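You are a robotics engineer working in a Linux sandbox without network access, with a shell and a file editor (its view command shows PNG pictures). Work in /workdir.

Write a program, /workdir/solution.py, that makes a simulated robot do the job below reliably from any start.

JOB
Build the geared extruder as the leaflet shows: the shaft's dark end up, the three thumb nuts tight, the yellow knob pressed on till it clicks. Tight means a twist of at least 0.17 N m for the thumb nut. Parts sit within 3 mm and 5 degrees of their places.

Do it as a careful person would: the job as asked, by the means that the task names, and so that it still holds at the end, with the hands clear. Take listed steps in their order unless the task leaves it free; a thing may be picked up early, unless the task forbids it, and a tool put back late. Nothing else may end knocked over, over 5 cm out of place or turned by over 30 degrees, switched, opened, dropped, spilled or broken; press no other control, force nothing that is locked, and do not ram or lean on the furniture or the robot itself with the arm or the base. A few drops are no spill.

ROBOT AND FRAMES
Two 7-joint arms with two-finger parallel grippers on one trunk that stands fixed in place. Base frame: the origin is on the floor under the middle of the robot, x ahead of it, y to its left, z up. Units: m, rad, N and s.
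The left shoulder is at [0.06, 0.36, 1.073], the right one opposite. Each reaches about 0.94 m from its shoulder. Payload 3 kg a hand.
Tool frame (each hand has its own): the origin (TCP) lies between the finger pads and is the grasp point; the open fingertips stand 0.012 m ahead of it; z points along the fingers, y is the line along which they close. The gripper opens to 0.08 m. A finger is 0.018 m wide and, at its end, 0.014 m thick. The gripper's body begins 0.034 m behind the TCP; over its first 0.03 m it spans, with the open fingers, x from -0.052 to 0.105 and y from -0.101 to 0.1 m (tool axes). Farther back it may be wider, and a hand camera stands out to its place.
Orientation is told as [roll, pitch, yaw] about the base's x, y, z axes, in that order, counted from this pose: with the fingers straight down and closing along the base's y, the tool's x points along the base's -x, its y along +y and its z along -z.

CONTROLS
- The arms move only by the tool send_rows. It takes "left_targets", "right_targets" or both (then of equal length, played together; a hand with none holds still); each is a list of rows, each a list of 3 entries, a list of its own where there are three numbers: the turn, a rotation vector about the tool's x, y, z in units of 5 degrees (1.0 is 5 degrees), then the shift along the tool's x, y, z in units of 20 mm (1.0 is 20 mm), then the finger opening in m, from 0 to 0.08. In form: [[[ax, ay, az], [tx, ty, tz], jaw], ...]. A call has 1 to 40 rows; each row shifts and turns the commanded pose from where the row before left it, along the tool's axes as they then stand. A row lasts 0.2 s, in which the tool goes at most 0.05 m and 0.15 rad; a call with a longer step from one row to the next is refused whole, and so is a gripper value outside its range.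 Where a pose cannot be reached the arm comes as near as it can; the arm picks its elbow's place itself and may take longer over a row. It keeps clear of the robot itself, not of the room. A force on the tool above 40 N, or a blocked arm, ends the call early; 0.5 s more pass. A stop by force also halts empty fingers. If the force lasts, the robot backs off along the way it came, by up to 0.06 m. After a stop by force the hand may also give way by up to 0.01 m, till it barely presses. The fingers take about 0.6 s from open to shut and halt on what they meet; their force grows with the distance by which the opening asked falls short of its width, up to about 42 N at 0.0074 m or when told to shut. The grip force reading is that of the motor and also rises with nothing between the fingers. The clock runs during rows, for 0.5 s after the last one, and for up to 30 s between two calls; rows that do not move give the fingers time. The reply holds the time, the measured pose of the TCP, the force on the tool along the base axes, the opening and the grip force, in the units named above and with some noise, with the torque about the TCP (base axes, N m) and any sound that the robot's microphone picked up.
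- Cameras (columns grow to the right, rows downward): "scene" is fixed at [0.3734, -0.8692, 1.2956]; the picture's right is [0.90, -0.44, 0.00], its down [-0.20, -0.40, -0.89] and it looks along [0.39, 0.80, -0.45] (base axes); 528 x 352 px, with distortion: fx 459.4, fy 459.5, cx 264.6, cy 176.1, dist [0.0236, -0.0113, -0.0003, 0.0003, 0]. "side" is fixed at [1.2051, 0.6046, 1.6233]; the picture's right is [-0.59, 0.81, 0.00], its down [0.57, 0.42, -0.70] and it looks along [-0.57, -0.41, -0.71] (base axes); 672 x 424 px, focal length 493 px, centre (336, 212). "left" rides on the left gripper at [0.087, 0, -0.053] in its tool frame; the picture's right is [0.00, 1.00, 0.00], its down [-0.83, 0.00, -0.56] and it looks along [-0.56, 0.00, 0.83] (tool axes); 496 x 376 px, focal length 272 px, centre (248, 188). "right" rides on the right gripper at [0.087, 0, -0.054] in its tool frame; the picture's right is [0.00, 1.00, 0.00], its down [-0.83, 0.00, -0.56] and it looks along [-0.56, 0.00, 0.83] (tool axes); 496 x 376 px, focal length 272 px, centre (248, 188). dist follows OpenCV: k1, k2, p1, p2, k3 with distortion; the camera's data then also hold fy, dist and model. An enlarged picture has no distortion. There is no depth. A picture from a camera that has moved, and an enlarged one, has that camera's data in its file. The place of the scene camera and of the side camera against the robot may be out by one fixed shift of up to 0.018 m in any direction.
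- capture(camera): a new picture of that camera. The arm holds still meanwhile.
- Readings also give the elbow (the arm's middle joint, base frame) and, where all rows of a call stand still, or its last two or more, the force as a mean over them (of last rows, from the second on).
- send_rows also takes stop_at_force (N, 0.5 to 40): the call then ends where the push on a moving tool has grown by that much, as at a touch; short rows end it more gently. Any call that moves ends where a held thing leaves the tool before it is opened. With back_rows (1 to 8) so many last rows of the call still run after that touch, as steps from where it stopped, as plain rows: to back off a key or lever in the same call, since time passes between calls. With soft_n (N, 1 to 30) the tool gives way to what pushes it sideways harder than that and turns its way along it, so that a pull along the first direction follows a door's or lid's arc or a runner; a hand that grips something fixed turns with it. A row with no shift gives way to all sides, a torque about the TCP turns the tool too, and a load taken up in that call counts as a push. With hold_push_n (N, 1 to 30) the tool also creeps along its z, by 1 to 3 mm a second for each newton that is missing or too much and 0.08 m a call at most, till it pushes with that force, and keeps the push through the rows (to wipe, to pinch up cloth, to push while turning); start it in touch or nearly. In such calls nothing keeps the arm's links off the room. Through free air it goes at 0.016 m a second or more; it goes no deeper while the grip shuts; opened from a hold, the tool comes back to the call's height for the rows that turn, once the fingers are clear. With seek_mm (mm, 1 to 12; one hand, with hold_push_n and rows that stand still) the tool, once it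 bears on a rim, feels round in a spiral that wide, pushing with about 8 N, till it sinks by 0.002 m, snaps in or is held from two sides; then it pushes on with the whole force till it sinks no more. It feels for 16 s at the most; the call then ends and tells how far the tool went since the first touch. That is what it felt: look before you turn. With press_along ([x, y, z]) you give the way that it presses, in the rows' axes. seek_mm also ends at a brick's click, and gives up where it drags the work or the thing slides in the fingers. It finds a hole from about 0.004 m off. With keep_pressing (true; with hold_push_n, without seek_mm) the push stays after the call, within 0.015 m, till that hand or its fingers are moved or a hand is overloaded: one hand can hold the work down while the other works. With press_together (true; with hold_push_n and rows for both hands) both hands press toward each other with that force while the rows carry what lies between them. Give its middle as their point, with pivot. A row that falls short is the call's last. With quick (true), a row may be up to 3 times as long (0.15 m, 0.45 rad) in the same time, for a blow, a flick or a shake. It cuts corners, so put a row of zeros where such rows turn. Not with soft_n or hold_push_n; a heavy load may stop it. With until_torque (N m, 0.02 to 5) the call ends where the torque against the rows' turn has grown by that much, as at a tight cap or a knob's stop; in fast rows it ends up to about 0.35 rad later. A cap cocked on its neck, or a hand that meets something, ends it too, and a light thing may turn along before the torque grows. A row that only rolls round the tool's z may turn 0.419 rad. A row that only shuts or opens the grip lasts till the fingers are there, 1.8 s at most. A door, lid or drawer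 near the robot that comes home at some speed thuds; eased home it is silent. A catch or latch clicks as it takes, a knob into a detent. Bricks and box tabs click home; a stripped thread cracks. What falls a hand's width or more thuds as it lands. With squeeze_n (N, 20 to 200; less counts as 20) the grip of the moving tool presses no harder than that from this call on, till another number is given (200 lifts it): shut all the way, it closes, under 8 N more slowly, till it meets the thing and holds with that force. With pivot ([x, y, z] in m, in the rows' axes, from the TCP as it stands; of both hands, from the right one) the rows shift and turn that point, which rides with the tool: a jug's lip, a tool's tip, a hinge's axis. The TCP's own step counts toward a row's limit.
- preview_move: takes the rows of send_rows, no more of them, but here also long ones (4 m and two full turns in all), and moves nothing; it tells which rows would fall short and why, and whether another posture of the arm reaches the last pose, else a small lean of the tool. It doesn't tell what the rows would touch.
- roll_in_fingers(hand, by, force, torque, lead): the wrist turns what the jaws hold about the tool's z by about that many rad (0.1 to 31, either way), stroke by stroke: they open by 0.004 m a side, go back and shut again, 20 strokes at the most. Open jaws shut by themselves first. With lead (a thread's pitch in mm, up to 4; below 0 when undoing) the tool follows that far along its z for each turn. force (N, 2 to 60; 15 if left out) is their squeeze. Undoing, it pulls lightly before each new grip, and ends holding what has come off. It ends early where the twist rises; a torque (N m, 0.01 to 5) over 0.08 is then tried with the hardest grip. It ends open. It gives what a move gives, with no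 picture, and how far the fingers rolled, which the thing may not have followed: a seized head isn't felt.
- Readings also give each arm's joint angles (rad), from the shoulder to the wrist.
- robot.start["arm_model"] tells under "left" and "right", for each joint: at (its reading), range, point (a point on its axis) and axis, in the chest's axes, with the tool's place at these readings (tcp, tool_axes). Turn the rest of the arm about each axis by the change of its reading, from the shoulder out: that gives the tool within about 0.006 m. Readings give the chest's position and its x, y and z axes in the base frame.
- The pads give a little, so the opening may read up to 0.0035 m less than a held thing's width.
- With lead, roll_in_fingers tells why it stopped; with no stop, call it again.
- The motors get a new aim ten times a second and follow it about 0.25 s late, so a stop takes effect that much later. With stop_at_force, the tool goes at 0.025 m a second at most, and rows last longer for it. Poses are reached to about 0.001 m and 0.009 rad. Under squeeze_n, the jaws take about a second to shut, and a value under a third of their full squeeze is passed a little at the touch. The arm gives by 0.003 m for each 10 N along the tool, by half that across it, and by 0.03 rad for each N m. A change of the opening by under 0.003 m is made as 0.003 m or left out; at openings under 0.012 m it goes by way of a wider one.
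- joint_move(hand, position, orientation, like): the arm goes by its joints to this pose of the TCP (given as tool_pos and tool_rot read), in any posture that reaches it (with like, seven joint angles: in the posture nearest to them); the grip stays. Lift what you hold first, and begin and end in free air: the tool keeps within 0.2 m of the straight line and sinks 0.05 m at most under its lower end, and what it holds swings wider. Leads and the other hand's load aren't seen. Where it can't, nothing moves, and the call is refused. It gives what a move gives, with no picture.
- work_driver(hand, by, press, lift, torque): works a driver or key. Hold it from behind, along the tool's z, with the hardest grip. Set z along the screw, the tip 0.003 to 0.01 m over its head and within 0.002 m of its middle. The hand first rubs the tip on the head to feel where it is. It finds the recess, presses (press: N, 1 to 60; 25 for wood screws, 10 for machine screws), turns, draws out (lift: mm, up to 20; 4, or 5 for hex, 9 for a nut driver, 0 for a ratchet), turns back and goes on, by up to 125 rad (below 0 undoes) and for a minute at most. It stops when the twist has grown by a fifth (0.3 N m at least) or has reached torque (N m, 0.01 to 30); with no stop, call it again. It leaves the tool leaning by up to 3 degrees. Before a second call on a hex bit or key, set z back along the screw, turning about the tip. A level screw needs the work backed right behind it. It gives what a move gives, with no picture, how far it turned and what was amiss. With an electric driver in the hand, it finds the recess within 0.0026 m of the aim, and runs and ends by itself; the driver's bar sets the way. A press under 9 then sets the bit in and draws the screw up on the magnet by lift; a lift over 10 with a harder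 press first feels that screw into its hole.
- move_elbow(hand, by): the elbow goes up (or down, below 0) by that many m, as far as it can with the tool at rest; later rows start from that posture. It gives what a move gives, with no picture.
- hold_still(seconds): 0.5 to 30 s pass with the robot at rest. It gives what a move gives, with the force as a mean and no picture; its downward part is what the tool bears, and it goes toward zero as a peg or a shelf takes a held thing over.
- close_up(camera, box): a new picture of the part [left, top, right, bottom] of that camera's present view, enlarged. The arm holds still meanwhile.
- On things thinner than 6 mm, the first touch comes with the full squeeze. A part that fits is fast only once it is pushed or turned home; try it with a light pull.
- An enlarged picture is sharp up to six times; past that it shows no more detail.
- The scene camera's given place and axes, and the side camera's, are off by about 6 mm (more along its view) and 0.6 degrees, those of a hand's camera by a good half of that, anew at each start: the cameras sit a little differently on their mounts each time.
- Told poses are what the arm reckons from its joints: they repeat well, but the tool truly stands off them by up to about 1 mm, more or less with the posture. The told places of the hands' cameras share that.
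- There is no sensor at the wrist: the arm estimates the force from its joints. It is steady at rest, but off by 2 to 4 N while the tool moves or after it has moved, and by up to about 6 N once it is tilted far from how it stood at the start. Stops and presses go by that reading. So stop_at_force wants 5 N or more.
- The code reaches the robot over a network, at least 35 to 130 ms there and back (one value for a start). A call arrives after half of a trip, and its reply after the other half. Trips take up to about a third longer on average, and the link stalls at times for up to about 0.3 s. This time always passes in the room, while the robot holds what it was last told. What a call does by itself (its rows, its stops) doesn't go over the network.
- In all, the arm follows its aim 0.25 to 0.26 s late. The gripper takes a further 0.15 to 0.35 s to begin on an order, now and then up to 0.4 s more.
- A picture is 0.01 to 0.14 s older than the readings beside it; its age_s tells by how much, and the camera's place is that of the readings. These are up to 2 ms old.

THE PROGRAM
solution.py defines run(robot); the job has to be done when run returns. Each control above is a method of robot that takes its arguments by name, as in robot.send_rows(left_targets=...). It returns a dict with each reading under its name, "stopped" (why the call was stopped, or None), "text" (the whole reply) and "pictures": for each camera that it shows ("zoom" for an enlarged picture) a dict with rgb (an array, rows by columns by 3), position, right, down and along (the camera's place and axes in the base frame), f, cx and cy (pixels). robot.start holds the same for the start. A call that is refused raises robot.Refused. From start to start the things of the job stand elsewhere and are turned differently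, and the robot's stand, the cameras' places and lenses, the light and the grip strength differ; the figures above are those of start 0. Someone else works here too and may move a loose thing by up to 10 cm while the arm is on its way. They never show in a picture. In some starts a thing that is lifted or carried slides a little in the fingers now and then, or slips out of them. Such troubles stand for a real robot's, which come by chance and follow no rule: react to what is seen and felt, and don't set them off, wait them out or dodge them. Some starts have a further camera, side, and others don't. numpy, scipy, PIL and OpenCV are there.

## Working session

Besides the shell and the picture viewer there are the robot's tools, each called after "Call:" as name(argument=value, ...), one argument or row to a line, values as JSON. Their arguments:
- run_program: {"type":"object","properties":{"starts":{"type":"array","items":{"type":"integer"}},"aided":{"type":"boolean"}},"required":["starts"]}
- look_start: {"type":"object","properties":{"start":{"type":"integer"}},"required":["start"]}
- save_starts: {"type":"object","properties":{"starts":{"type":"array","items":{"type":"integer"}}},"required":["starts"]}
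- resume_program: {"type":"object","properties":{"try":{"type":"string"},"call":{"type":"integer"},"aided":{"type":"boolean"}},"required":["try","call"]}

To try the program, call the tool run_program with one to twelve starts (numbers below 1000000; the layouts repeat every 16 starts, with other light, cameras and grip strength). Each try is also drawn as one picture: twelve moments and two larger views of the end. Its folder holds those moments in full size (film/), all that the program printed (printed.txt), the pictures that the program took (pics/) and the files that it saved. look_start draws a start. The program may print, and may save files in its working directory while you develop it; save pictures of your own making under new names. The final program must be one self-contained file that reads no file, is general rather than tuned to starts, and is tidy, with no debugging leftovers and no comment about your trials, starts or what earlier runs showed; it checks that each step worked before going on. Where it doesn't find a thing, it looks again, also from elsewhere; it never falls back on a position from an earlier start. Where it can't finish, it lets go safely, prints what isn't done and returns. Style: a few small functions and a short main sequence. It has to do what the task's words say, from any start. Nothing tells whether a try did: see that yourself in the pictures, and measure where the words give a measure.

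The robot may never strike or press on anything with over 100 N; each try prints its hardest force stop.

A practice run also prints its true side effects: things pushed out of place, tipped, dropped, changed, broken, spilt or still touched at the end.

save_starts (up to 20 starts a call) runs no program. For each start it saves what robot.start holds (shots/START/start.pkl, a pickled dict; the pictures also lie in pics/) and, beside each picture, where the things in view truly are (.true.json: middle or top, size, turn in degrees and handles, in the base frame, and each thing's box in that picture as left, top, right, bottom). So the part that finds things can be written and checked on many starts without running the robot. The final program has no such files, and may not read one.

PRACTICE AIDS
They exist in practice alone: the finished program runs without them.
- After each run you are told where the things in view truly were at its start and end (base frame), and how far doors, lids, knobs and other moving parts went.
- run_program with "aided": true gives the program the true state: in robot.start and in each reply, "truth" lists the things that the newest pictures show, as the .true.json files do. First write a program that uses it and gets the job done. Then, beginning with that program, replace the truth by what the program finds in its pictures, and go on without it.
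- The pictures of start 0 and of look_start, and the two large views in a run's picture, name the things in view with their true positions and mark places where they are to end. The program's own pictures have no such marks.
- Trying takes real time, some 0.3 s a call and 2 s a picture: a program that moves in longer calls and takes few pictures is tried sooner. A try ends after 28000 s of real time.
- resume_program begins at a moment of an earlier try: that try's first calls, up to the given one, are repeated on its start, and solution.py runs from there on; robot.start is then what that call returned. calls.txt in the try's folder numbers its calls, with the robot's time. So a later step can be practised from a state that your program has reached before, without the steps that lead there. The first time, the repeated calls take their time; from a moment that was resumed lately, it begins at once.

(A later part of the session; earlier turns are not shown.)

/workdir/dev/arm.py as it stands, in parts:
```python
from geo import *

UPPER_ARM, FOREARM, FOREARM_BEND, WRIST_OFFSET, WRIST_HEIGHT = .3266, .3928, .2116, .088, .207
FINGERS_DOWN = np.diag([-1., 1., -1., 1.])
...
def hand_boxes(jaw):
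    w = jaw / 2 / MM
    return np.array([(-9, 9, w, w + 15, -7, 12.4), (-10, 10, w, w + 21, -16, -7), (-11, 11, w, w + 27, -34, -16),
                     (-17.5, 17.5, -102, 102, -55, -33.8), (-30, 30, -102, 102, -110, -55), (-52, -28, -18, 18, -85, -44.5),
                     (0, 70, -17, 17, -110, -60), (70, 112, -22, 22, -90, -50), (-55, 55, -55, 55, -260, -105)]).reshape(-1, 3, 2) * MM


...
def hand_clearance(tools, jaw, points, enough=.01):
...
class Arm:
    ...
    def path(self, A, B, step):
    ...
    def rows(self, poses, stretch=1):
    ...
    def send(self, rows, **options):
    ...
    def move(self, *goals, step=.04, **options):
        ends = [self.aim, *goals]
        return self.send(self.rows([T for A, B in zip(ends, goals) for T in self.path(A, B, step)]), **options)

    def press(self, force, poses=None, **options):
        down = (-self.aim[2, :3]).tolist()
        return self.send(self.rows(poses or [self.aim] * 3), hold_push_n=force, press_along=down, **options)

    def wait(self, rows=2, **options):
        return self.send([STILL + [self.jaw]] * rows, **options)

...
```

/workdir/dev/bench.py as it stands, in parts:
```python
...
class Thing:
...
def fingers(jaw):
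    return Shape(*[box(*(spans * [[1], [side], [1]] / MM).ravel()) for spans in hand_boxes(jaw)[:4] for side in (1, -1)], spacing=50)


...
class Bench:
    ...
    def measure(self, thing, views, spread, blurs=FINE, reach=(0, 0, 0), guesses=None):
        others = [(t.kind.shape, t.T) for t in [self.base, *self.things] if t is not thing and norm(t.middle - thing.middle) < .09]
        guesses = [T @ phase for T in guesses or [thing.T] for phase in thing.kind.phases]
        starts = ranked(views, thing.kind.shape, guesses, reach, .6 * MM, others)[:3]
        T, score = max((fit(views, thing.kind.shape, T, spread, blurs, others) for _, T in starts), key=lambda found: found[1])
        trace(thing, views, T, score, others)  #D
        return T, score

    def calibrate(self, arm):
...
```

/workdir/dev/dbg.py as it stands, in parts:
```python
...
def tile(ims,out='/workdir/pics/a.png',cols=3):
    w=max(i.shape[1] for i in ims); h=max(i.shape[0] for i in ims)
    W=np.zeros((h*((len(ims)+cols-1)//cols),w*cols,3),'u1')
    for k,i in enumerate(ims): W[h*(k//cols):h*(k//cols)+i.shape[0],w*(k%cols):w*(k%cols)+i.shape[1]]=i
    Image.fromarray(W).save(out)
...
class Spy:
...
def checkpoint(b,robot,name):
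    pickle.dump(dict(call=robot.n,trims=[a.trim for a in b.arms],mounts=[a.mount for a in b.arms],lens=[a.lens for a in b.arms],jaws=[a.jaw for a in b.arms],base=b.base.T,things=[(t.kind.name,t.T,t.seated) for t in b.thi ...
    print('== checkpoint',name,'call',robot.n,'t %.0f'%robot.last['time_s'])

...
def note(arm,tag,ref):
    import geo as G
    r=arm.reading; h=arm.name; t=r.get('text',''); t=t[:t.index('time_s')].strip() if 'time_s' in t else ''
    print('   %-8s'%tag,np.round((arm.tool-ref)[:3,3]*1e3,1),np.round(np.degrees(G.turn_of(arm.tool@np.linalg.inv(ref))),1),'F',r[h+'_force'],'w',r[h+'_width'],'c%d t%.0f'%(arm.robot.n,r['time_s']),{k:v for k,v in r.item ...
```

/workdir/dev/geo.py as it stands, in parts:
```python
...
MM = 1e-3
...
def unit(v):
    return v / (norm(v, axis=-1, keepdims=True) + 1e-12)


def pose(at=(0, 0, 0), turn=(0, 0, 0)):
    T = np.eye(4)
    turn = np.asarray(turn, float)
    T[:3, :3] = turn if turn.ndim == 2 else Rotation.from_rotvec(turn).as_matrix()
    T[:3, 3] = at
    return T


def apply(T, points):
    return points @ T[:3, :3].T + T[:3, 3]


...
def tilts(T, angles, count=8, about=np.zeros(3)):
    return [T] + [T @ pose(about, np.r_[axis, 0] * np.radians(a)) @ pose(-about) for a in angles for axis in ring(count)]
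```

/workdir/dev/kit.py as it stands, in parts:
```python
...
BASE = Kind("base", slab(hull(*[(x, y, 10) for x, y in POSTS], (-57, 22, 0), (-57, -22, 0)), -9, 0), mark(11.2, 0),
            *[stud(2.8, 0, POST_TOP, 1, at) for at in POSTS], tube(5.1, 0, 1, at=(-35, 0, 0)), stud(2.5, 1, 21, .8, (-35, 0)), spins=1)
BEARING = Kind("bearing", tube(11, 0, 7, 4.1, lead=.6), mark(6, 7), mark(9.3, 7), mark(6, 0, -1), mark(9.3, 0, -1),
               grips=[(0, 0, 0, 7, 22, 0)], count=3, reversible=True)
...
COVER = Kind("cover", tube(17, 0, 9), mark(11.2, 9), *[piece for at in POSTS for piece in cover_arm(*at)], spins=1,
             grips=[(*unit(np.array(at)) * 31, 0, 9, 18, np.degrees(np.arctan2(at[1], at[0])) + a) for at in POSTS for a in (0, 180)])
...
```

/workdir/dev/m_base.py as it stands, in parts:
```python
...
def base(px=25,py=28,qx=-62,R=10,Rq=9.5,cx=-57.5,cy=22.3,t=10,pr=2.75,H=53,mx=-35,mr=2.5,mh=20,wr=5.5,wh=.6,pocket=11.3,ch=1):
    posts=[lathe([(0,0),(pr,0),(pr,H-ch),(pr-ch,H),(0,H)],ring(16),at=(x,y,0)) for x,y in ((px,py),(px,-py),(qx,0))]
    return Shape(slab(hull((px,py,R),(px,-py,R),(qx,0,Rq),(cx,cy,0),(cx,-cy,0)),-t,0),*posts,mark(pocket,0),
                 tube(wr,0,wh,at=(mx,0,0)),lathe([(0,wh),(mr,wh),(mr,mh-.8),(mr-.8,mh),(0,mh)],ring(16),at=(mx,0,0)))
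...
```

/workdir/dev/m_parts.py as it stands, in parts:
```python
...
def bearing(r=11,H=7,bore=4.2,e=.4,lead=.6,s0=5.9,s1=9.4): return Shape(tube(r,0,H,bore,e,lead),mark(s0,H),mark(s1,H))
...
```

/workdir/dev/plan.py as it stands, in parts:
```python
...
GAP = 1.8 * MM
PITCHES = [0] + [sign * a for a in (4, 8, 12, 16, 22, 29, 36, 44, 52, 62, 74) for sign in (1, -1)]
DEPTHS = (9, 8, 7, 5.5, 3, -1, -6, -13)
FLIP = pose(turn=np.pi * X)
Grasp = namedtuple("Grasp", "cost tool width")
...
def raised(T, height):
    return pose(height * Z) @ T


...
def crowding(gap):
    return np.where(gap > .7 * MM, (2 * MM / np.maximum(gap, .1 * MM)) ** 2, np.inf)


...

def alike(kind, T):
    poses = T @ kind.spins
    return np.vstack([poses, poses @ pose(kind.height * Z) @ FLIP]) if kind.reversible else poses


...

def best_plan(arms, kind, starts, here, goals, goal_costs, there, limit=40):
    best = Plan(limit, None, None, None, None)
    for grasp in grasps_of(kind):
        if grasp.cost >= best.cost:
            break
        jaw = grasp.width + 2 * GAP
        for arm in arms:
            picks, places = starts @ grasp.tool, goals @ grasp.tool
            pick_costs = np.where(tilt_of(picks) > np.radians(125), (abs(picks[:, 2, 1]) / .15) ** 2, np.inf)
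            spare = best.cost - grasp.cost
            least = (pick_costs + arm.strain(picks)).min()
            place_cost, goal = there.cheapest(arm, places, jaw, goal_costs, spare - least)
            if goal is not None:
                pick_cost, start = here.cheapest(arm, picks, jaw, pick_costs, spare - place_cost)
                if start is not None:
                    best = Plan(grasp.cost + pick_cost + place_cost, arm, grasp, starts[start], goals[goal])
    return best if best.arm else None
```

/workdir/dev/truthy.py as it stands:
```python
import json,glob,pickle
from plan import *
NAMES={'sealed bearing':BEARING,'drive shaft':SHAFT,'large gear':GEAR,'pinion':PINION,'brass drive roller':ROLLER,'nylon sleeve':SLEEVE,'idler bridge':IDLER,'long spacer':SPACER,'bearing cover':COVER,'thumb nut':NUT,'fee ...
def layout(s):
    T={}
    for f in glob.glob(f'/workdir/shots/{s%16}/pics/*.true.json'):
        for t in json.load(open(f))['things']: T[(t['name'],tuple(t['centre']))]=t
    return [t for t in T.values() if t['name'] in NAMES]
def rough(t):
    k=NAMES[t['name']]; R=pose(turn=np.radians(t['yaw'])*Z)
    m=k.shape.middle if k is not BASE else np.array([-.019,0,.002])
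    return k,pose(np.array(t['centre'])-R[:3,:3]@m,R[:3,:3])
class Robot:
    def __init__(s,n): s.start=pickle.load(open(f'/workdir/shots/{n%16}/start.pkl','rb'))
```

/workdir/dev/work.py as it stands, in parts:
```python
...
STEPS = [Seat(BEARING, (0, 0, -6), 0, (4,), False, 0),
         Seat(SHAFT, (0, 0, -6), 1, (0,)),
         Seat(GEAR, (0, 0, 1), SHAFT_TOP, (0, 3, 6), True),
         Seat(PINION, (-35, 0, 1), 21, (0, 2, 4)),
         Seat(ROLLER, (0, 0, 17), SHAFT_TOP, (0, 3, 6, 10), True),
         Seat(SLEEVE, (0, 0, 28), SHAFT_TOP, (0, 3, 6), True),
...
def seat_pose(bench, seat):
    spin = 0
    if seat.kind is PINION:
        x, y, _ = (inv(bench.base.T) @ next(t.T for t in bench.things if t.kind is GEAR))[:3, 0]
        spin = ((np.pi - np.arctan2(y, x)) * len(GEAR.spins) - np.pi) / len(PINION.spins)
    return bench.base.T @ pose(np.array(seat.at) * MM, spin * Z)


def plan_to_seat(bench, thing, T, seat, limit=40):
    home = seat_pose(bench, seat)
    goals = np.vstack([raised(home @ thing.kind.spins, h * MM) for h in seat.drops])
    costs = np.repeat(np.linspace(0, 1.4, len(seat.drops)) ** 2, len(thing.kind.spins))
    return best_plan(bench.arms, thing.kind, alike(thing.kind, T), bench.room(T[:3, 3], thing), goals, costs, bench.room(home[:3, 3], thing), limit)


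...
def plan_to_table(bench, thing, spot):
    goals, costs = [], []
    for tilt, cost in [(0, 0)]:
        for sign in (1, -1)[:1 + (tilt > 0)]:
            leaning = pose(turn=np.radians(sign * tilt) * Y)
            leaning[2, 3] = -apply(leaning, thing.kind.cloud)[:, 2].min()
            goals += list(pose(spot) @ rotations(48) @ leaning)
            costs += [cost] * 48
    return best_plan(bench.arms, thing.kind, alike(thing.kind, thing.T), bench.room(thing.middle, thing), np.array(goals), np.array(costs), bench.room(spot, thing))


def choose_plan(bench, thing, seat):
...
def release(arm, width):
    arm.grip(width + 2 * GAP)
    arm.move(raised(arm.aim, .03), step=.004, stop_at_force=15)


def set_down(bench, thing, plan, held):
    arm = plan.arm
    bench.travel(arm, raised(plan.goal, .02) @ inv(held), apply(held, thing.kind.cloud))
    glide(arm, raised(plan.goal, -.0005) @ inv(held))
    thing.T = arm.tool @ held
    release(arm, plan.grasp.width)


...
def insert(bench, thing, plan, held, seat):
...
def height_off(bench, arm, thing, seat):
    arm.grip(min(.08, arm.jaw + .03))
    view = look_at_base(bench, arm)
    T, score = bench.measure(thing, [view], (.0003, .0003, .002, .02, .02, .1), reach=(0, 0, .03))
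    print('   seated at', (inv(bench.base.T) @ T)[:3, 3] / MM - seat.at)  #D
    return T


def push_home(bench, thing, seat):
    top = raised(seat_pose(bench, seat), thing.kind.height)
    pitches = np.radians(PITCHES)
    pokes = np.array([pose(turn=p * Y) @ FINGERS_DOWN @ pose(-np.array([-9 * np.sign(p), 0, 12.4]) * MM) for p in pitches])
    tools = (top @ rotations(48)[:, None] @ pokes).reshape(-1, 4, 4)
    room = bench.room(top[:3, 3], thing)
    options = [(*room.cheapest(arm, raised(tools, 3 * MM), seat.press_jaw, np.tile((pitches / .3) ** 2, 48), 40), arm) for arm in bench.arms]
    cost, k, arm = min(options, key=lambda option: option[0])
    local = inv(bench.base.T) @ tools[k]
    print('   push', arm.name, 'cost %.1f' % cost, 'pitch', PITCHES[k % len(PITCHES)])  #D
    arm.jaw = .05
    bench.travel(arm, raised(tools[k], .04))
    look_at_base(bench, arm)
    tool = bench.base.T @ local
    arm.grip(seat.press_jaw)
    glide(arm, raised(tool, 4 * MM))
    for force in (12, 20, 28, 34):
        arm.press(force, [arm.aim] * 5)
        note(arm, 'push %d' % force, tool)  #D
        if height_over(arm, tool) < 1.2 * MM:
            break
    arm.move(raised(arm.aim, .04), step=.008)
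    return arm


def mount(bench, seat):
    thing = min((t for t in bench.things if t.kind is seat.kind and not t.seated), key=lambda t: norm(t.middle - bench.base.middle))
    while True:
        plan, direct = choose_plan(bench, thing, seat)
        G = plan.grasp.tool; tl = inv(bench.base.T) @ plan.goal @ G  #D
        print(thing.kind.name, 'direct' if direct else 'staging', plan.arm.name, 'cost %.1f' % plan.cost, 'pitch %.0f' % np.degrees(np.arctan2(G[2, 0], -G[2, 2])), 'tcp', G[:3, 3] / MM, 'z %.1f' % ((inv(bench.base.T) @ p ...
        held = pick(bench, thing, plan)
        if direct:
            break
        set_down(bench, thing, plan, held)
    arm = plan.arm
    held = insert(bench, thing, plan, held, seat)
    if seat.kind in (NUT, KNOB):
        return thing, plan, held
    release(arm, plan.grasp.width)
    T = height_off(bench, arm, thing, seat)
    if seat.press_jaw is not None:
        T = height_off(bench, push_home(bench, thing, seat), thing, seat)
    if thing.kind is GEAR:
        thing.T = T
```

Call:
resume_program(
  try="017_start10",
  call=68,
)

```text
start 10: the program ran to its end; ended at 157 s after 27 calls; force stops 0; side effects: none; picture: runs/018_start10/film.png
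truly, at the start (base frame, m): sealed bearing middle [0.745, 0.075, 0.758], turned -90.0 degrees; sealed bearing middle [0.745, 0.135, 0.758], turned -90.0 degrees; sealed bearing middle [0.745, 0.195, 0.758], turned -90.0 degrees; drive shaft middle [0.745, 0.255, 0.78], turned -90.0 degrees; large gear middle [0.695, -0.046, 0.757], turned 84.0 degrees; pinion middle [0.8, 0.142, 0.758], turned 72.0 degrees; brass drive roller middle [0.706, 0.258, 0.754], turned -112.0 degrees; nylon sleeve middle [0.855, 0.245, 0.759], turned -90.0 degrees; idler bridge middle [0.692, -0.164, 0.767], turned -8.0 degrees; long spacer middle [0.774, -0.243, 0.767], turned 71.0 degrees; bearing cover middle [0.835, -0.274, 0.763], turned -90.0 degrees; thumb nut middle [0.793, -0.437, 0.747], turned -127.0 degrees; thumb nut middle [0.866, -0.413, 0.749], turned -102.0 degrees; thumb nut middle [0.725, -0.356, 0.756], turned 118.0 degrees; feed knob middle [0.77, -0.302, 0.757], turned -93.0 degrees
truly, at the end (base frame, m): sealed bearing middle [0.791, -0.068, 0.798], turned 180.0 degrees; sealed bearing middle [0.742, 0.133, 0.758], turned -90.0 degrees; sealed bearing middle [0.742, 0.193, 0.758], turned -90.0 degrees; drive shaft middle [0.742, 0.253, 0.78], turned -90.0 degrees; large gear middle [0.692, -0.048, 0.757], turned 84.0 degrees; pinion middle [0.797, 0.14, 0.758], turned 72.0 degrees; brass drive roller middle [0.703, 0.256, 0.754], turned -112.0 degrees; nylon sleeve middle [0.852, 0.243, 0.759], turned -90.0 degrees; idler bridge middle [0.689, -0.166, 0.767], turned -8.0 degrees; long spacer middle [0.771, -0.245, 0.767], turned 71.0 degrees; bearing cover middle [0.832, -0.276, 0.763], turned -90.0 degrees; thumb nut middle [0.793, -0.437, 0.747], turned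 -127.0 degrees; thumb nut middle [0.865, -0.415, 0.749], turned -101.0 degrees; thumb nut middle [0.722, -0.358, 0.756], turned 118.0 degrees; feed knob middle [0.767, -0.304, 0.757], turned -93.0 degrees; extruder base middle [0.791, -0.048, 0.8], turned -89.0 degrees
```

```bash
cd /workdir; cut -c1-190 runs/018_start10/log.txt;  python3 -c "
import sys; sys.path.insert(0,'/workdir/dev')
from dbg import *
import glob
tile([np.array(Image.open(f)) for f in sorted(glob.glob('runs/018_start10/f0*bearing.jpg'))+sorted(glob.glob('runs/018_start10/tip*.png'))],cols=3)
"
```

```text
    f001_base score 0.71 moved [-0.41 -1.15  0.08] turned [-0.  -0.1 -0. ] at [794.6 -66.3 797.7] tilt 0.1
    f002_bearing score 0.57 moved [-0.01 -0.83  2.47] turned [-16.   -1.   -0.1] at [794.6 -67.1 794.2] tilt 16.0
centre [-0.14 -0.07 -0.16] axis [-15.75  -1.03]
   touch    [ 0.1 -0.7  8.2] [-0.1 -0.   0. ] F [-2.5, 1.1, 4.0] w 0.0 c26 t127 
   push15   [-0.6 -0.8  8.1] [-0.4  0.1 -0. ] F [2.3, 3.3, 15.0] w 0.0 c27 t128 
   push22   [-0.7 -1.   8.1] [-0.6  0.1 -0. ] F [3.7, 3.3, 22.3] w 0.0 c28 t130 
   push30   [-0.8 -1.3  8.1] [-0.8 -0.   0. ] F [5.8, 5.9, 30.1] w 0.0 c29 t132 
    f003_base score 0.74 moved [-0.37  0.12 -0.06] turned [0.  0.  0.7] at [794.3 -66.2 797.7] tilt 0.1
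    f004_bearing score 0.56 moved [-0.04 -0.82  2.48] turned [-16.   -1.2  -0.3] at [794.2 -67.  794.2] tilt 16.0
centre [-0.14 -0.1  -0.16] axis [-15.8   -1.02]
   touch    [ 0.2 -0.8  4.8] [0.2 0.2 0.1] F [-2.6, 0.8, 3.7] w 0.0 c35 t137 
   push15   [ 0.1 -0.9  4.5] [ 0.4 -0.5  0.1] F [-0.2, 2.0, 15.0] w 0.0 c36 t138 
   push22   [ 0.  -0.9  4.5] [ 0.5 -0.6  0.1] F [-0.9, 2.6, 22.4] w 0.0 c37 t140 
   push30   [-0.1 -1.   4.4] [ 0.5 -1.1  0.1] F [1.0, 3.8, 30.0] w 0.0 c38 t141 
    f005_base score 0.73 moved [-2.56 -1.59  0.24] turned [0. 0. 0.] at [791.7 -67.7 797.9] tilt 0.1
    f006_bearing score 0.58 moved [-0.07 -0.82  2.44] turned [-15.2  -1.9  -0. ] at [791.6 -68.6 794.4] tilt 15.3
centre [-0.1  -0.18 -0.18] axis [-14.99  -1.7 ]
[ 0. -1.  0.] [[-0.    1.    0.    0.52]
 [ 0.56  0.   -0.83  0.15]
 [-0.83  0.   -0.56  1.04]
 [ 0.    0.    0.    1.  ]] 0.0
[ 0. -1.  0.] [[-0.    1.    0.    0.52]
 [ 0.56  0.   -0.83  0.15]
 [-0.83  0.   -0.56  1.04]
 [ 0.    0.    0.    1.  ]] 0.0
```

View /workdir/pics/a.png

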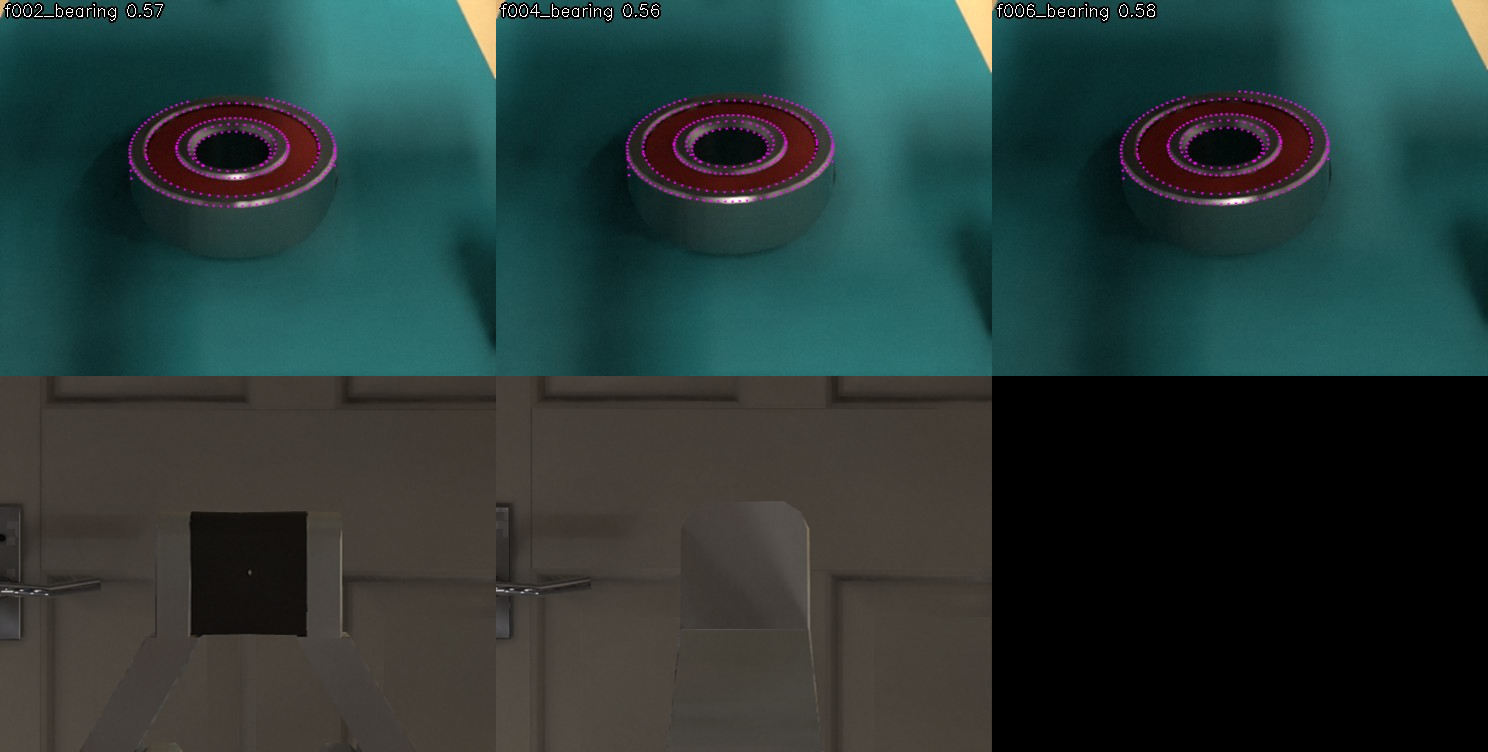

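```bash
cd /workdir; python3 - <<'E'
p='/workdir/dev/arm.py'; s=open(p).read()
s=s.replace("""np.array([(-9, 9, w, w + 15, -7, 12.4), (-10""","""np.array([(-6, 6, w, w + 14.5, 0, 12.4), (-9, 9, w, w + 14.5, -7, 9.5), (-10""")
s=s.replace("""    def press(self, force, poses=None, **options):
        down = (-self.aim[2, :3]).tolist()
        return self.send(self.rows(poses or [self.aim] * 3), hold_push_n=force, press_along=down, **options)
""","""    def press(self, force, poses=None, way=-Z, **options):
        along = (unit(way) @ self.aim[:3, :3]).tolist()
        return self.send(self.rows(poses or [self.aim] * 3), hold_push_n=force, press_along=along, **options)

    def shove(self, force):
        way = -Z - .2 * unit((self.aim[:3, 3] - self.shoulder) * (1, 1, 0))
        self.press(5)
        note(self, 'touch', self.aim); ref = self.aim  #D
        self.press(force, [self.aim] * 7, way)
        note(self, 'shove', ref)  #D
        self.wait(2); note(self, 'wait', ref)  #D
        self.press(3, [self.aim] * 3, way)
        note(self, 'eased', ref)  #D
""")
s=s.replace("from geo import *\n","from geo import *\nfrom dbg import note  #D\n")
open(p,'w').write(s)
p='/workdir/dev/bench.py'; s=open(p).read()
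s=s.replace("hand_boxes(jaw)[:4]","hand_boxes(jaw)[:5]")
open(p,'w').write(s)
p='/workdir/dev/plan.py'; s=open(p).read()
i=s.index("@cache"); j=s.index("def alike")
s=s[:i]+'''@cache
def grasps_of(kind, depths=DEPTHS):
    found = []
    for x, y, z0, z1, width, heading in kind.grips:
        top = pose(np.array([x, y, z1]) * MM, np.radians(heading) * Z)
        line = apply(top, -np.arange(.125, z1 - z0, .25)[:, None] * Z * MM)
        choices = list(product(np.radians(PITCHES), (-6, -3, 0, 3, 6), depths))
        tools = np.array([top @ pose(turn=pitch * Y) @ FINGERS_DOWN for pitch, _, _ in choices])
        for tool, (_, offset, depth) in zip(tools, choices):
            tip = min(apply(tool, np.array([(side * 5, 0, 12.4) for side in (1, -1)]) * MM)[:, 2])
            tool[:3, 3] = apply(top, (-depth * MM - tip + top[2, 3]) * Z) - tool[:3, :3] @ (offset * MM * X + 12.4 * MM * Z) * (1, 1, 0)
        gaps = hand_clearance(tools, width * MM + 2 * GAP, kind.cloud)
        for tool, gap, (pitch, _, _) in zip(tools, gaps, choices):
            across, _, along = apply(inv(tool), line).T / MM
            held = across[(abs(across) < 8) & (along > -5) & (along < np.minimum(12.4, 17.6 - abs(across)))]
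            if len(held) >= 11:
                lever = norm(apply(inv(tool), kind.shape.middle)[:2]) / .02
                cost = (18 / len(held)) ** 2 + (held.mean() / 6) ** 2 + (pitch / .45) ** 2 + crowding(gap) / 2 + lever
                found.append(Grasp(float(cost), tool, width * MM))
    return sorted((g for g in found if g.cost < np.inf), key=lambda g: g.cost)


'''+s[j:]
s=s.replace("DEPTHS = (9, 8, 7, 5.5, 3, -1, -6, -13)","DEPTHS = (4, 5.3, 7, 9.5, 13, 18, 25)")
s=s.replace("def best_plan(arms, kind, starts,","def best_plan(arms, grasps, starts,").replace("for grasp in grasps_of(kind):","for grasp in grasps:")
open(p,'w').write(s)
p='/workdir/dev/work.py'; s=open(p).read()
s=s.replace("""    return best_plan(bench.arms, thing.kind, alike(thing.kind, T),""","""    grasps = grasps_of(thing.kind, (3.2,)) if seat.kind is BEARING else grasps_of(thing.kind)
    return best_plan(bench.arms, grasps, alike(thing.kind, T),""")
s=s.replace("best_plan(bench.arms, thing.kind, alike(thing.kind, thing.T)","best_plan(bench.arms, grasps_of(thing.kind), alike(thing.kind, thing.T)")
s=s.replace("[-9 * np.sign(p), 0, 12.4]","[-5 * np.sign(p), 0, 12.4]")
s=s.replace("np.tile((pitches / .3) ** 2, 48)","np.tile((pitches / .12) ** 2, 48)")
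i=s.index("    for force in (12, 20"); j=s.index("    arm.move(raised(arm.aim, .04), step=.008)")
s=s[:i]+"    arm.shove(30)\n    note(arm, 'pushed', tool)  #D\n"+s[j:]
s=s.replace("""    release(arm, plan.grasp.width)
    T = height_off""","""    if seat.press_jaw is not None:
        arm.shove(28)
    release(arm, plan.grasp.width)
    T = height_off""")
s=s.replace("""    T, score = bench.measure(thing, [view], (.0003, .0003, .002, .02, .02, .1), reach=(0, 0, .03))
    print('   seated at', (inv(bench.base.T) @ T)[:3, 3] / MM - seat.at)  #D""","""    guesses = tilts(thing.T, (6, 12) if seat.press_jaw == 0 else (), about=thing.kind.shape.middle)
    T, score = bench.measure(thing, [view], (.0005, .0005, .002, .04, .04, .1), reach=(0, 0, .03), guesses=guesses)
    print('   seated at', (inv(bench.base.T) @ T)[:3, 3] / MM - seat.at)  #D""")
open(p,'w').write(s)
E
cat > dev/t_plan.py <<'E'
import sys,time
from dbg import *
from work import *
from truthy import *
np.set_printoptions(precision=1,suppress=True,linewidth=150)
def world(s):
    b=Bench(Robot(s)); L=layout(s)
    b.things=[Thing(*rough(t)) for t in L if t['name']!='extruder base']
    cover=[t for t in b.things if t.kind is COVER][0]; b.base=Thing(BASE,pose([.795,cover.T[1,3]+.228,.798],-np.pi/2*Z)); return b
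if __name__=='__main__':
  for s in map(int,sys.argv[1:]):
    b=world(s); print('layout',s,b.base.T[:3,3])
    for seat in STEPS:
        thing=min((t for t in b.things if t.kind is seat.kind and not t.seated), key=lambda t: norm(t.middle - b.base.middle)); t0=time.time()
        for _ in range(3):
            plan,direct=choose_plan(b,thing,seat)
            if not plan: print(thing.kind.name,'NO PLAN'); break
            G=plan.grasp.tool; tl=inv(b.base.T)@plan.goal@G
            print('%-13s'%thing.kind.name,'direct' if direct else 'staging',plan.arm.name,'cost %.1f'%plan.cost,'g %.1f'%plan.grasp.cost,'pitch %.0f'%np.degrees(np.arctan2(G[2,0],-G[2,2])),'tcp',G[:3,3]/MM,'z %.1f'%((inv(b.base.T)@plan.goal)[2,3]/MM),'closing %.0f'%np.degrees(np.arctan2(tl[1,1],tl[0,1])),'%.1fs'%(time.time()-t0))
            thing.T=plan.goal
            if direct: break
        thing.T=seat_pose(b,seat); thing.seated=True
E
cd dev; python3 t_plan.py 7
```

```text
layout 7 [ 0.8 -0.   0.8]
   costs [6.4, 6.2, 2.4]
bearing       direct left cost 6.4 g 4.0 pitch -16 tcp [-0.5  0.  17.1] z -2.0 closing 112 0.7s
shaft         direct left cost 1.5 g 1.3 pitch -16 tcp [-3.4  0.  50.3] z -6.0 closing 135 0.2s
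large gear    direct left cost 3.1 g 2.7 pitch -22 tcp [-1.9  0.  24.1] z 1.0 closing 111 0.6s
pinion        direct left cost 2.2 g 1.3 pitch -8 tcp [-1.7  0.  24. ] z 1.0 closing 123 0.3s
brass roller  direct left cost 2.4 g 1.7 pitch 16 tcp [ 3.4  0.  17.3] z 17.0 closing -0 0.6s
nylon sleeve  direct left cost 2.9 g 1.7 pitch -16 tcp [-3.4  0.  14.3] z 31.0 closing 135 0.6s
long spacer   direct left cost 1.1 g 0.8 pitch -8 tcp [-1.7  0.  31.6] z 0.0 closing 135 0.1s
idler bridge  direct right cost 1.8 g 1.3 pitch -16 tcp [ 0.5 -0.  36.9] z 0.0 closing -90 1.7s
   costs [None, 8.1, 2.4]
bearing       staging left cost 2.4 g 1.9 pitch 0 tcp [ 0.   0.  15.4] z -58.0 closing 30 0.7s
   costs [8.1, 8.1, 2.8]
bearing       direct right cost 8.1 g 3.7 pitch -4 tcp [-3.9  0.  16.5] z 25.2 closing -135 2.0s
cover         direct right cost 3.9 g 2.2 pitch -22 tcp [-26.4  -0.   12.9] z 36.6 closing -90 1.5s
bearing       direct left cost 5.9 g 4.0 pitch -16 tcp [-0.5  0.  17.1] z 43.6 closing 142 0.1s
thumb nut     direct right cost 3.3 g 2.3 pitch -29 tcp [-5.8 -1.6 17.7] z 50.6 closing 165 0.4s
thumb nut     direct right cost 1.1 g 0.8 pitch -4 tcp [-0.8 -0.2 17.1] z 50.6 closing -165 0.0s
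thumb nut     direct right cost 2.0 g 1.7 pitch 22 tcp [ 4.5  1.2 17.8] z 50.6 closing 15 0.2s
knob          direct right cost 1.4 g 1.1 pitch -12 tcp [-2.6  0.  20.7] z 53.0 closing 180 0.2s
```

```bash
cd /workdir; cat > solution.py <<'E'
import sys,time; sys.path.insert(0,'/workdir/dev')
from dbg import *
from work import *
from truthy import rough,NAMES
np.set_printoptions(precision=2,suppress=True,linewidth=150)
def run(robot):
    sys.stdout=open('log.txt','w',buffering=1)
    robot=Spy(robot); b=Bench(robot)
    L=robot.start['truth']; L=L['things'] if isinstance(L,dict) else L
    b.things=[Thing(*rough(t)) for t in L if t['name'] in NAMES and t['name']!='extruder base']
    cover=[t for t in b.things if t.kind is COVER][0]; b.base=Thing(BASE,pose([.795,cover.T[1,3]+.228,.798],-np.pi/2*Z))
    for a in b.arms[::-1]: b.calibrate(a)
    for i,seat in enumerate(STEPS[:11]):
        checkpoint(b,robot,i); print('wall',time.strftime('%X'),'cpu %.0f'%time.process_time())
        try: mount(b,seat)
        except Trouble as e: print('TROUBLE',e); return
    checkpoint(b,robot,i+1)
E
cat > dev/lg <<'E'
#!/bin/bash
# compact log view: lg RUN [from-pattern]
sed -n "/${2:-checkpoint 0 }/,\$p" /workdir/runs/$1/log.txt | grep -v "_base score 0.[6-9]\|^wall\|at grasp\|stopped: stopped in row" | sed 's/ turned \[[^]]*\] at \[[^]]*\]//; s/  */ /g' | cut -c1-170
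E
chmod +x dev/lg
```

```text
(no output)
```

Call:
run_program(
  starts=[7,8,10],
  aided=true,
)

```text
start 7: the program ran to its end; ended at 390 s after 214 calls; force stops 1, the hardest at 40 N; side effects: extruder bearing high is still touched; picture: runs/019_start7/film.png
truly, at the start (base frame, m): sealed bearing middle [0.745, 0.125, 0.758], turned -90.0 degrees; sealed bearing middle [0.745, 0.185, 0.758], turned -90.0 degrees; sealed bearing middle [0.745, 0.245, 0.758], turned -90.0 degrees; drive shaft middle [0.745, 0.305, 0.78], turned -90.0 degrees; large gear middle [0.82, 0.21, 0.763], turned -90.0 degrees; pinion middle [0.702, -0.047, 0.758], turned 72.0 degrees; brass drive roller middle [0.658, 0.276, 0.746], turned -65.0 degrees; nylon sleeve middle [0.855, 0.295, 0.759], turned -90.0 degrees; idler bridge middle [0.699, -0.248, 0.767], turned -6.0 degrees; long spacer middle [0.718, 0.089, 0.767], turned -95.0 degrees; bearing cover middle [0.835, -0.224, 0.763], turned -90.0 degrees; thumb nut middle [0.914, -0.315, 0.756], turned -174.0 degrees; thumb nut middle [0.709, -0.35, 0.756], turned -168.0 degrees; thumb nut middle [0.662, -0.396, 0.747], turned 5.0 degrees; feed knob middle [0.795, -0.134, 0.757], turned 124.0 degrees
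truly, at the end (base frame, m): sealed bearing middle [0.795, -0.015, 0.796], turned -29.0 degrees; sealed bearing middle [0.795, -0.036, 0.828], turned -44.0 degrees; sealed bearing middle [0.795, -0.018, 0.854], turned 39.0 degrees; drive shaft middle [0.795, -0.017, 0.823], turned -44.0 degrees; large gear middle [0.795, -0.016, 0.808], turned -120.0 degrees; pinion middle [0.794, 0.02, 0.808], turned 12.0 degrees; brass drive roller middle [0.795, -0.017, 0.821], turned 113.0 degrees; nylon sleeve middle [0.795, -0.017, 0.831], turned -103.0 degrees; idler bridge middle [0.795, -0.033, 0.816], turned -89.0 degrees; long spacer middle [0.793, 0.047, 0.816], turned -58.0 degrees; bearing cover middle [0.793, 0.003, 0.839], turned -89.0 degrees; thumb nut middle [0.914, -0.315, 0.756], turned -174.0 degrees; thumb nut middle [0.709, -0.35, 0.756], turned -168.0 degrees; thumb nut middle [0.662, -0.396, 0.747], turned 5.0 degrees; feed knob middle [0.795, -0.134, 0.757], turned 124.0 degrees; extruder base middle [0.794, 0.004, 0.8], turned -89.0 degrees

start 8: the program ran to its end; ended at 258 s after 144 calls; force stops 0; side effects: extruder spacer is still touched; picture: runs/019_start8/film.png
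truly, at the start (base frame, m): sealed bearing middle [0.745, 0.025, 0.758], turned -90.0 degrees; sealed bearing middle [0.745, 0.085, 0.758], turned -90.0 degrees; sealed bearing middle [0.745, 0.145, 0.758], turned -90.0 degrees; drive shaft middle [0.745, 0.205, 0.78], turned -90.0 degrees; large gear middle [0.82, 0.11, 0.763], turned -90.0 degrees; pinion middle [0.765, -0.013, 0.758], turned -134.0 degrees; brass drive roller middle [0.661, 0.215, 0.745], turned 50.0 degrees; nylon sleeve middle [0.855, 0.195, 0.759], turned -90.0 degrees; idler bridge middle [0.785, -0.22, 0.767], turned -90.0 degrees; long spacer middle [0.724, -0.062, 0.767], turned -96.0 degrees; bearing cover middle [0.835, -0.324, 0.763], turned -90.0 degrees; thumb nut middle [0.781, -0.49, 0.747], turned 74.0 degrees; thumb nut middle [0.693, -0.382, 0.756], turned -107.0 degrees; thumb nut middle [0.653, -0.434, 0.747], turned -63.0 degrees; feed knob middle [0.699, -0.335, 0.757], turned -25.0 degrees; extruder base middle [0.795, -0.096, 0.8], turned -90.0 degrees
truly, at the end (base frame, m): sealed bearing middle [0.795, -0.116, 0.795], turned -82.0 degrees; sealed bearing middle [0.745, 0.085, 0.758], turned -90.0 degrees; sealed bearing middle [0.745, 0.145, 0.758], turned -90.0 degrees; drive shaft middle [0.795, -0.116, 0.823], turned -41.0 degrees; large gear middle [0.795, -0.116, 0.807], turned -78.0 degrees; pinion middle [0.795, -0.081, 0.808], turned -27.0 degrees; brass drive roller middle [0.795, -0.116, 0.82], turned -34.0 degrees; nylon sleeve middle [0.795, -0.116, 0.83], turned -82.0 degrees; idler bridge middle [0.785, -0.22, 0.767], turned -90.0 degrees; long spacer middle [0.794, -0.054, 0.816], turned -35.0 degrees; bearing cover middle [0.835, -0.325, 0.763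], turned -90.0 degrees; thumb nut middle [0.781, -0.49, 0.747], turned 74.0 degrees; thumb nut middle [0.693, -0.382, 0.756], turned -107.0 degrees; thumb nut middle [0.653, -0.434, 0.747], turned -63.0 degrees; feed knob middle [0.699, -0.335, 0.757], turned -25.0 degrees; extruder base middle [0.795, -0.097, 0.8], turned -90.0 degrees

start 10: the program ran to its end; ended at 406 s after 222 calls; force stops 0; side effects: extruder bearing high is still touched; picture: runs/019_start10/film.png
truly, at the start (base frame, m): sealed bearing middle [0.745, 0.075, 0.758], turned -90.0 degrees; sealed bearing middle [0.745, 0.135, 0.758], turned -90.0 degrees; sealed bearing middle [0.745, 0.195, 0.758], turned -90.0 degrees; drive shaft middle [0.745, 0.255, 0.78], turned -90.0 degrees; large gear middle [0.695, -0.046, 0.757], turned 84.0 degrees; pinion middle [0.8, 0.142, 0.758], turned 72.0 degrees; brass drive roller middle [0.706, 0.258, 0.754], turned -112.0 degrees; nylon sleeve middle [0.855, 0.245, 0.759], turned -90.0 degrees; idler bridge middle [0.692, -0.164, 0.767], turned -8.0 degrees; long spacer middle [0.774, -0.243, 0.767], turned 71.0 degrees; bearing cover middle [0.835, -0.274, 0.763], turned -90.0 degrees; thumb nut middle [0.793, -0.437, 0.747], turned -127.0 degrees; thumb nut middle [0.866, -0.413, 0.749], turned -102.0 degrees; thumb nut middle [0.725, -0.356, 0.756], turned 118.0 degrees; feed knob middle [0.77, -0.302, 0.757], turned -93.0 degrees
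truly, at the end (base frame, m): sealed bearing middle [0.795, -0.065, 0.796], turned -74.0 degrees; sealed bearing middle [0.796, -0.084, 0.828], turned 0.0 degrees; sealed bearing middle [0.796, -0.067, 0.854], turned 7.0 degrees; drive shaft middle [0.796, -0.066, 0.823], turned -38.0 degrees; large gear middle [0.796, -0.066, 0.807], turned 93.0 degrees; pinion middle [0.795, -0.03, 0.808], turned -22.0 degrees; brass drive roller middle [0.796, -0.066, 0.821], turned 14.0 degrees; nylon sleeve middle [0.796, -0.067, 0.83], turned -162.0 degrees; idler bridge middle [0.796, -0.082, 0.816], turned -90.0 degrees; long spacer middle [0.795, -0.003, 0.816], turned -15.0 degrees; bearing cover middle [0.795, -0.047, 0.839], turned -90.0 degrees; thumb nut middle [0.793, -0.437, 0.747], turned -127.0 degrees; thumb nut middle [0.866, -0.414, 0.749], turned -103.0 degrees; thumb nut middle [0.725, -0.357, 0.756], turned 118.0 degrees; feed knob middle [0.77, -0.303, 0.757], turned -93.0 degrees; extruder base middle [0.795, -0.046, 0.8], turned -90.0 degrees
```

```bash
cd /workdir; dev/lg 019_start7 | grep -v "lifted\|in hand" | awk 'NR<=22 || /checkpoint 8 /{f=1} NR>22&&NR<24{f=0} f' | head -120; echo; dev/lg 019_start8 "checkpoint 6 "
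```

```text
== checkpoint 0 call 22 t 33
 costs [6.5, 6.2, 2.5]
bearing direct left cost 6.5 pitch -16 tcp [-0.53 0. 17.1 ] z -2.0 closing 112 call 22
 f011_bearing score 0.61 moved [-0.19 -0.53 -0.26] tilt 0.6
 f012_bearing score 0.66 moved [-0.03 -0.4 0.3 ] tilt 0.4
 slid [-0.2 0.1 1.2] [ 0. -0.2 0.2] F [-0.3, -0.6, 3.1] w 0.0207 c32 t54 
 feel [ 0.2 -0.1 0.5] [ 0. -0.3 0.2] F [-2.5, 0.2, 8.7] w 0.0207 c33 t55 
 feel [ 0.5 -0.3 0.5] [-0.1 0.4 -0.4] F [-2.4, -0.6, 6.3] w 0.0207 c34 t57 
 feel [-0. 0.4 0.3] [-0.1 -0.3 0. ] F [-0.2, -1.7, 5.2] w 0.0207 c35 t58 
 touch [0. 0. 0.] [-0. -0. 0.] F [-0.1, -1.8, 5.2] w 0.0207 c36 t59 
 shove [ 0. 0. -0.5] [-0.6 -0.5 0.1] F [1.4, -3.0, 28.2] w 0.0207 c37 t61 
 wait [ 0. 0. -0.5] [-0.6 -0.5 0.1] F [2.0, -3.6, 27.7] w 0.0207 c38 t62 
 [call 39 says: stops so far: 1, the hardest at 40 N]
 eased [-0.3 0. -0.4] [-0.1 -0. -0. ] F [1.4, -0.6, -0.1] w 0.0207 c39 t64 
 [call 40 says: stops so far: 1, the hardest at 40 N]
 [call 41 says: stops so far: 1, the hardest at 40 N]
 [call 42 says: stops so far: 1, the hardest at 40 N]
 f014_base score 0.44 moved [-5.29 -0.18 2.22] tilt 3.9
 f015_bearing score 0.63 moved [0.27 0.16 3.6 ] tilt 4.5
 seated at [-0.15 0.52 3.57]
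 push right cost 1.5 pitch -4
 [call 44 says: stops so far: 1, the hardest at 40 N]
== checkpoint 8 call 155 t 277
 costs [None, 7.9, 2.5]
bearing staging left cost 2.5 pitch 0 tcp [ 0. 0. 15.4] z -58.0 closing 179 call 155
 [call 156 says: stops so far: 1, the hardest at 40 N]
 [call 157 says: stops so far: 1, the hardest at 40 N]
 f057_bearing score 0.57 moved [ 0.97 0.34 -0.32] tilt 0.5
 [call 159 says: stops so far: 1, the hardest at 40 N]
 [call 160 says: stops so far: 1, the hardest at 40 N]
 [call 161 says: stops so far: 1, the hardest at 40 N]
 [call 162 says: stops so far: 1, the hardest at 40 N]
 [call 163 says: stops so far: 1, the hardest at 40 N]
 [call 164 says: stops so far: 1, the hardest at 40 N]
 [call 165 says: stops so far: 1, the hardest at 40 N]
 [call 166 says: stops so far: 1, the hardest at 40 N]
 costs [8.0, 7.9, 3.1]
bearing direct right cost 8.0 pitch -4 tcp [-3.86 0. 16.52] z 25.1 closing -135 call 166
 [call 167 says: stops so far: 1, the hardest at 40 N]
 [call 168 says: stops so far: 1, the hardest at 40 N]
 f058_bearing score 0.65 moved [-0.37 -0.57 0.13] tilt 0.9
 [call 170 says: stops so far: 1, the hardest at 40 N]
 [call 171 says: stops so far: 1, the hardest at 40 N]
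 [call 172 says: stops so far: 1, the hardest at 40 N]
 [call 173 says: stops so far: 1, the hardest at 40 N]
 [call 174 says: stops so far: 1, the hardest at 40 N]
 f059_bearing score 0.69 moved [ 0.54 -0.04 0.35] tilt 0.6
 [call 177 says: stops so far: 1, the hardest at 40 N]
 slid [ 0.9 -0.1 0.8] [-0. 0. -0.2] F [-0.5, 2.1, 4.6] w 0.0211 c177 t326 
 [call 178 says: stops so far: 1, the hardest at 40 N]
 [call 179 says: stops so far: 1, the hardest at 40 N]
 [call 180 says: stops so far: 1, the hardest at 40 N]
 f062_bearing score 0.79 moved [ 0.56 -0.55 7.68] tilt 0.6
 seated at [0.58 0.58 7.68]
== checkpoint 9 call 181 t 331
cover direct right cost 3.9 pitch -22 tcp [-26.35 -0. 12.87] z 36.6 closing -90 call 181
 [call 182 says: stops so far: 1, the hardest at 40 N]
 f063_cover score 0.88 moved [-0.04 -0.46 0.38] tilt 0.2
 [call 184 says: stops so far: 1, the hardest at 40 N]
 [call 185 says: stops so far: 1, the hardest at 40 N]
 [call 186 says: stops so far: 1, the hardest at 40 N]
 [call 187 says: stops so far: 1, the hardest at 40 N]
 [call 188 says: stops so far: 1, the hardest at 40 N]
 f064_cover score 0.81 moved [ 0.06 -0.01 0.32] tilt 0.7
 [call 191 says: stops so far: 1, the hardest at 40 N]
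 slid [-0.4 -0.8 0.9] [ 0.2 -0.3 0. ] F [-0.8, -0.8, 4.1] w 0.0172 c191 t351 
 [call 192 says: stops so far: 1, the hardest at 40 N]
 [call 193 says: stops so far: 1, the hardest at 40 N]
 [call 194 says: stops so far: 1, the hardest at 40 N]
 f067_cover score 0.87 moved [-0.13 -0.25 0.02] tilt 0.2
 seated at [ 0.25 -0.14 0.02]
== checkpoint 10 call 195 t 356
bearing direct left cost 5.9 pitch -16 tcp [-0.53 0. 17.1 ] z 43.6 closing 142 call 195
 [call 196 says: stops so far: 1, the hardest at 40 N]
 [call 197 says: stops so far: 1, the hardest at 40 N]
 f068_bearing score 0.70 moved [-0.63 -0.36 -0.54] tilt 0.7
 [call 199 says: stops so far: 1, the hardest at 40 N]
 [call 200 says: stops so far: 1, the hardest at 40 N]
 [call 201 says: stops so far: 1, the hardest at 40 N]
 [call 202 says: stops so far: 1, the hardest at 40 N]
 [call 203 says: stops so far: 1, the hardest at 40 N]
 f069_bearing score 0.68 moved [ 0.56 -0.03 0.77] tilt 0.2
 f071_shaft score 0.64 moved [-0. 0.02 -0.04] tilt 1.1
 shaft lean [ 0.24 -0.98 -0. ]
 [call 206 says: stops so far: 1, the hardest at 40 N]
 slid [ 0.9 -1. 11. ] [-0.3 -0.1 -0.2] F [0.7, -2.1, -0.2] w 0.0203 c206 t379 
 [call 207 says: stops so far: 1, the hardest at 40 N]
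 feel [ 0.9 -0.8 -0.5] [-0.3 -0.4 0. ] F [1.0, -1.2, 11.2] w 0.0203 c207 t381 
 [call 208 says: stops so far: 1, the hardest at 40 N]
 feel [ 0.7 0.4 -0.4] [0.2 0.1 0. ] F [0.8, -1.8, 5.3] w 0.0203 c208 t382 
 [call 209 says: stops so far: 1, the hardest at 40 N]
 feel [-1.6 1. -0.4] [0.3 0.1 0.1] F [1.2, -1.6, 5.6] w 0.0203 c209 t383 
 [call 210 says: stops so far: 1, the hardest at 40 N]
 feel [ 0.8 -1.9 -0.8] [-0.3 0.1 0. ] F [0.7, -1.2, 6.2] w 0.0203 c210 t385 
 [call 211 says: stops so far: 1, the hardest at 40 N]
 feel [ 2.1 0.9 -1.1] [ 0.4 -0.1 -0. ] F [0.6, -1.7, 4.7] w 0.0203 c211 t386 
 [call 212 says: stops so far: 1, the hardest at 40 N]
 feel [-1.8 2.3 -1.6] [-0.1 -0.1 -0. ] F [2.0, -0.2, 6.1] w 0.0203 c212 t388 
 [call 213 says: stops so far: 1, the hardest at 40 N]
 feel [-2.1 -1.2 -1.6] [-0.1 -0. -0. ] F [-0.3, 0.0, 5.1] w 0.0203 c213 t389 
 [call 214 says: stops so far: 1, the hardest at 40 N]
TROUBLE it does not slide on

== checkpoint 6 call 125 t 223
long spacer direct right cost 1.1 pitch -8 tcp [-1.73 0. 31.58] z 0.0 closing -128 call 125
 f047_spacer score 0.62 moved [0.64 0.12 0.09] tilt 0.2
 lifted [ 0.8 -0.4 19.6] [-0.1 0.1 -0.1] F [-0.7, -0.3, 0.1] w 0.013 c132 t239 
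 f048_spacer score 0.35 moved [ 0.17 -0.29 0.19] tilt 0.8
 in hand [ 0.1 -0.31 -0.21] tool [ 3.4 0.1 30.94]
 slid [ 1.2 0.4 11.4] [-0.1 0.1 -0.3] F [-0.8, 1.0, -0.6] w 0.013 c136 t248 
 feel [-0.1 0.4 0. ] [-0. -0.2 0.1] F [-2.8, -0.8, 10.4] w 0.013 c137 t249 
 feel [0.3 0.4 0. ] [ 0. -0.2 0.1] F [-2.5, -0.5, 5.8] w 0.013 c138 t250 
 feel [-0.8 0.3 -0.1] [-0. -0.3 0.1] F [1.0, -0.6, 5.8] w 0.013 c139 t251 
 feel [-0.4 -0.6 -0.2] [0.1 0.5 0.1] F [-4.3, 0.3, 7.4] w 0.013 c140 t253 
 feel [ 1.7 -0.2 -0.1] [-0.1 -0.1 0.1] F [-4.3, -2.0, 6.0] w 0.013 c141 t254 
 feel [-0.2 1.3 -0.1] [ 0. -0.2 0. ] F [2.3, -1.9, 4.9] w 0.013 c142 t256 
 feel [-2.6 0.6 -0.3] [ 0.3 -0.1 0. ] F [0.8, 0.4, 6.1] w 0.013 c143 t257 
TROUBLE it does not slide on
```

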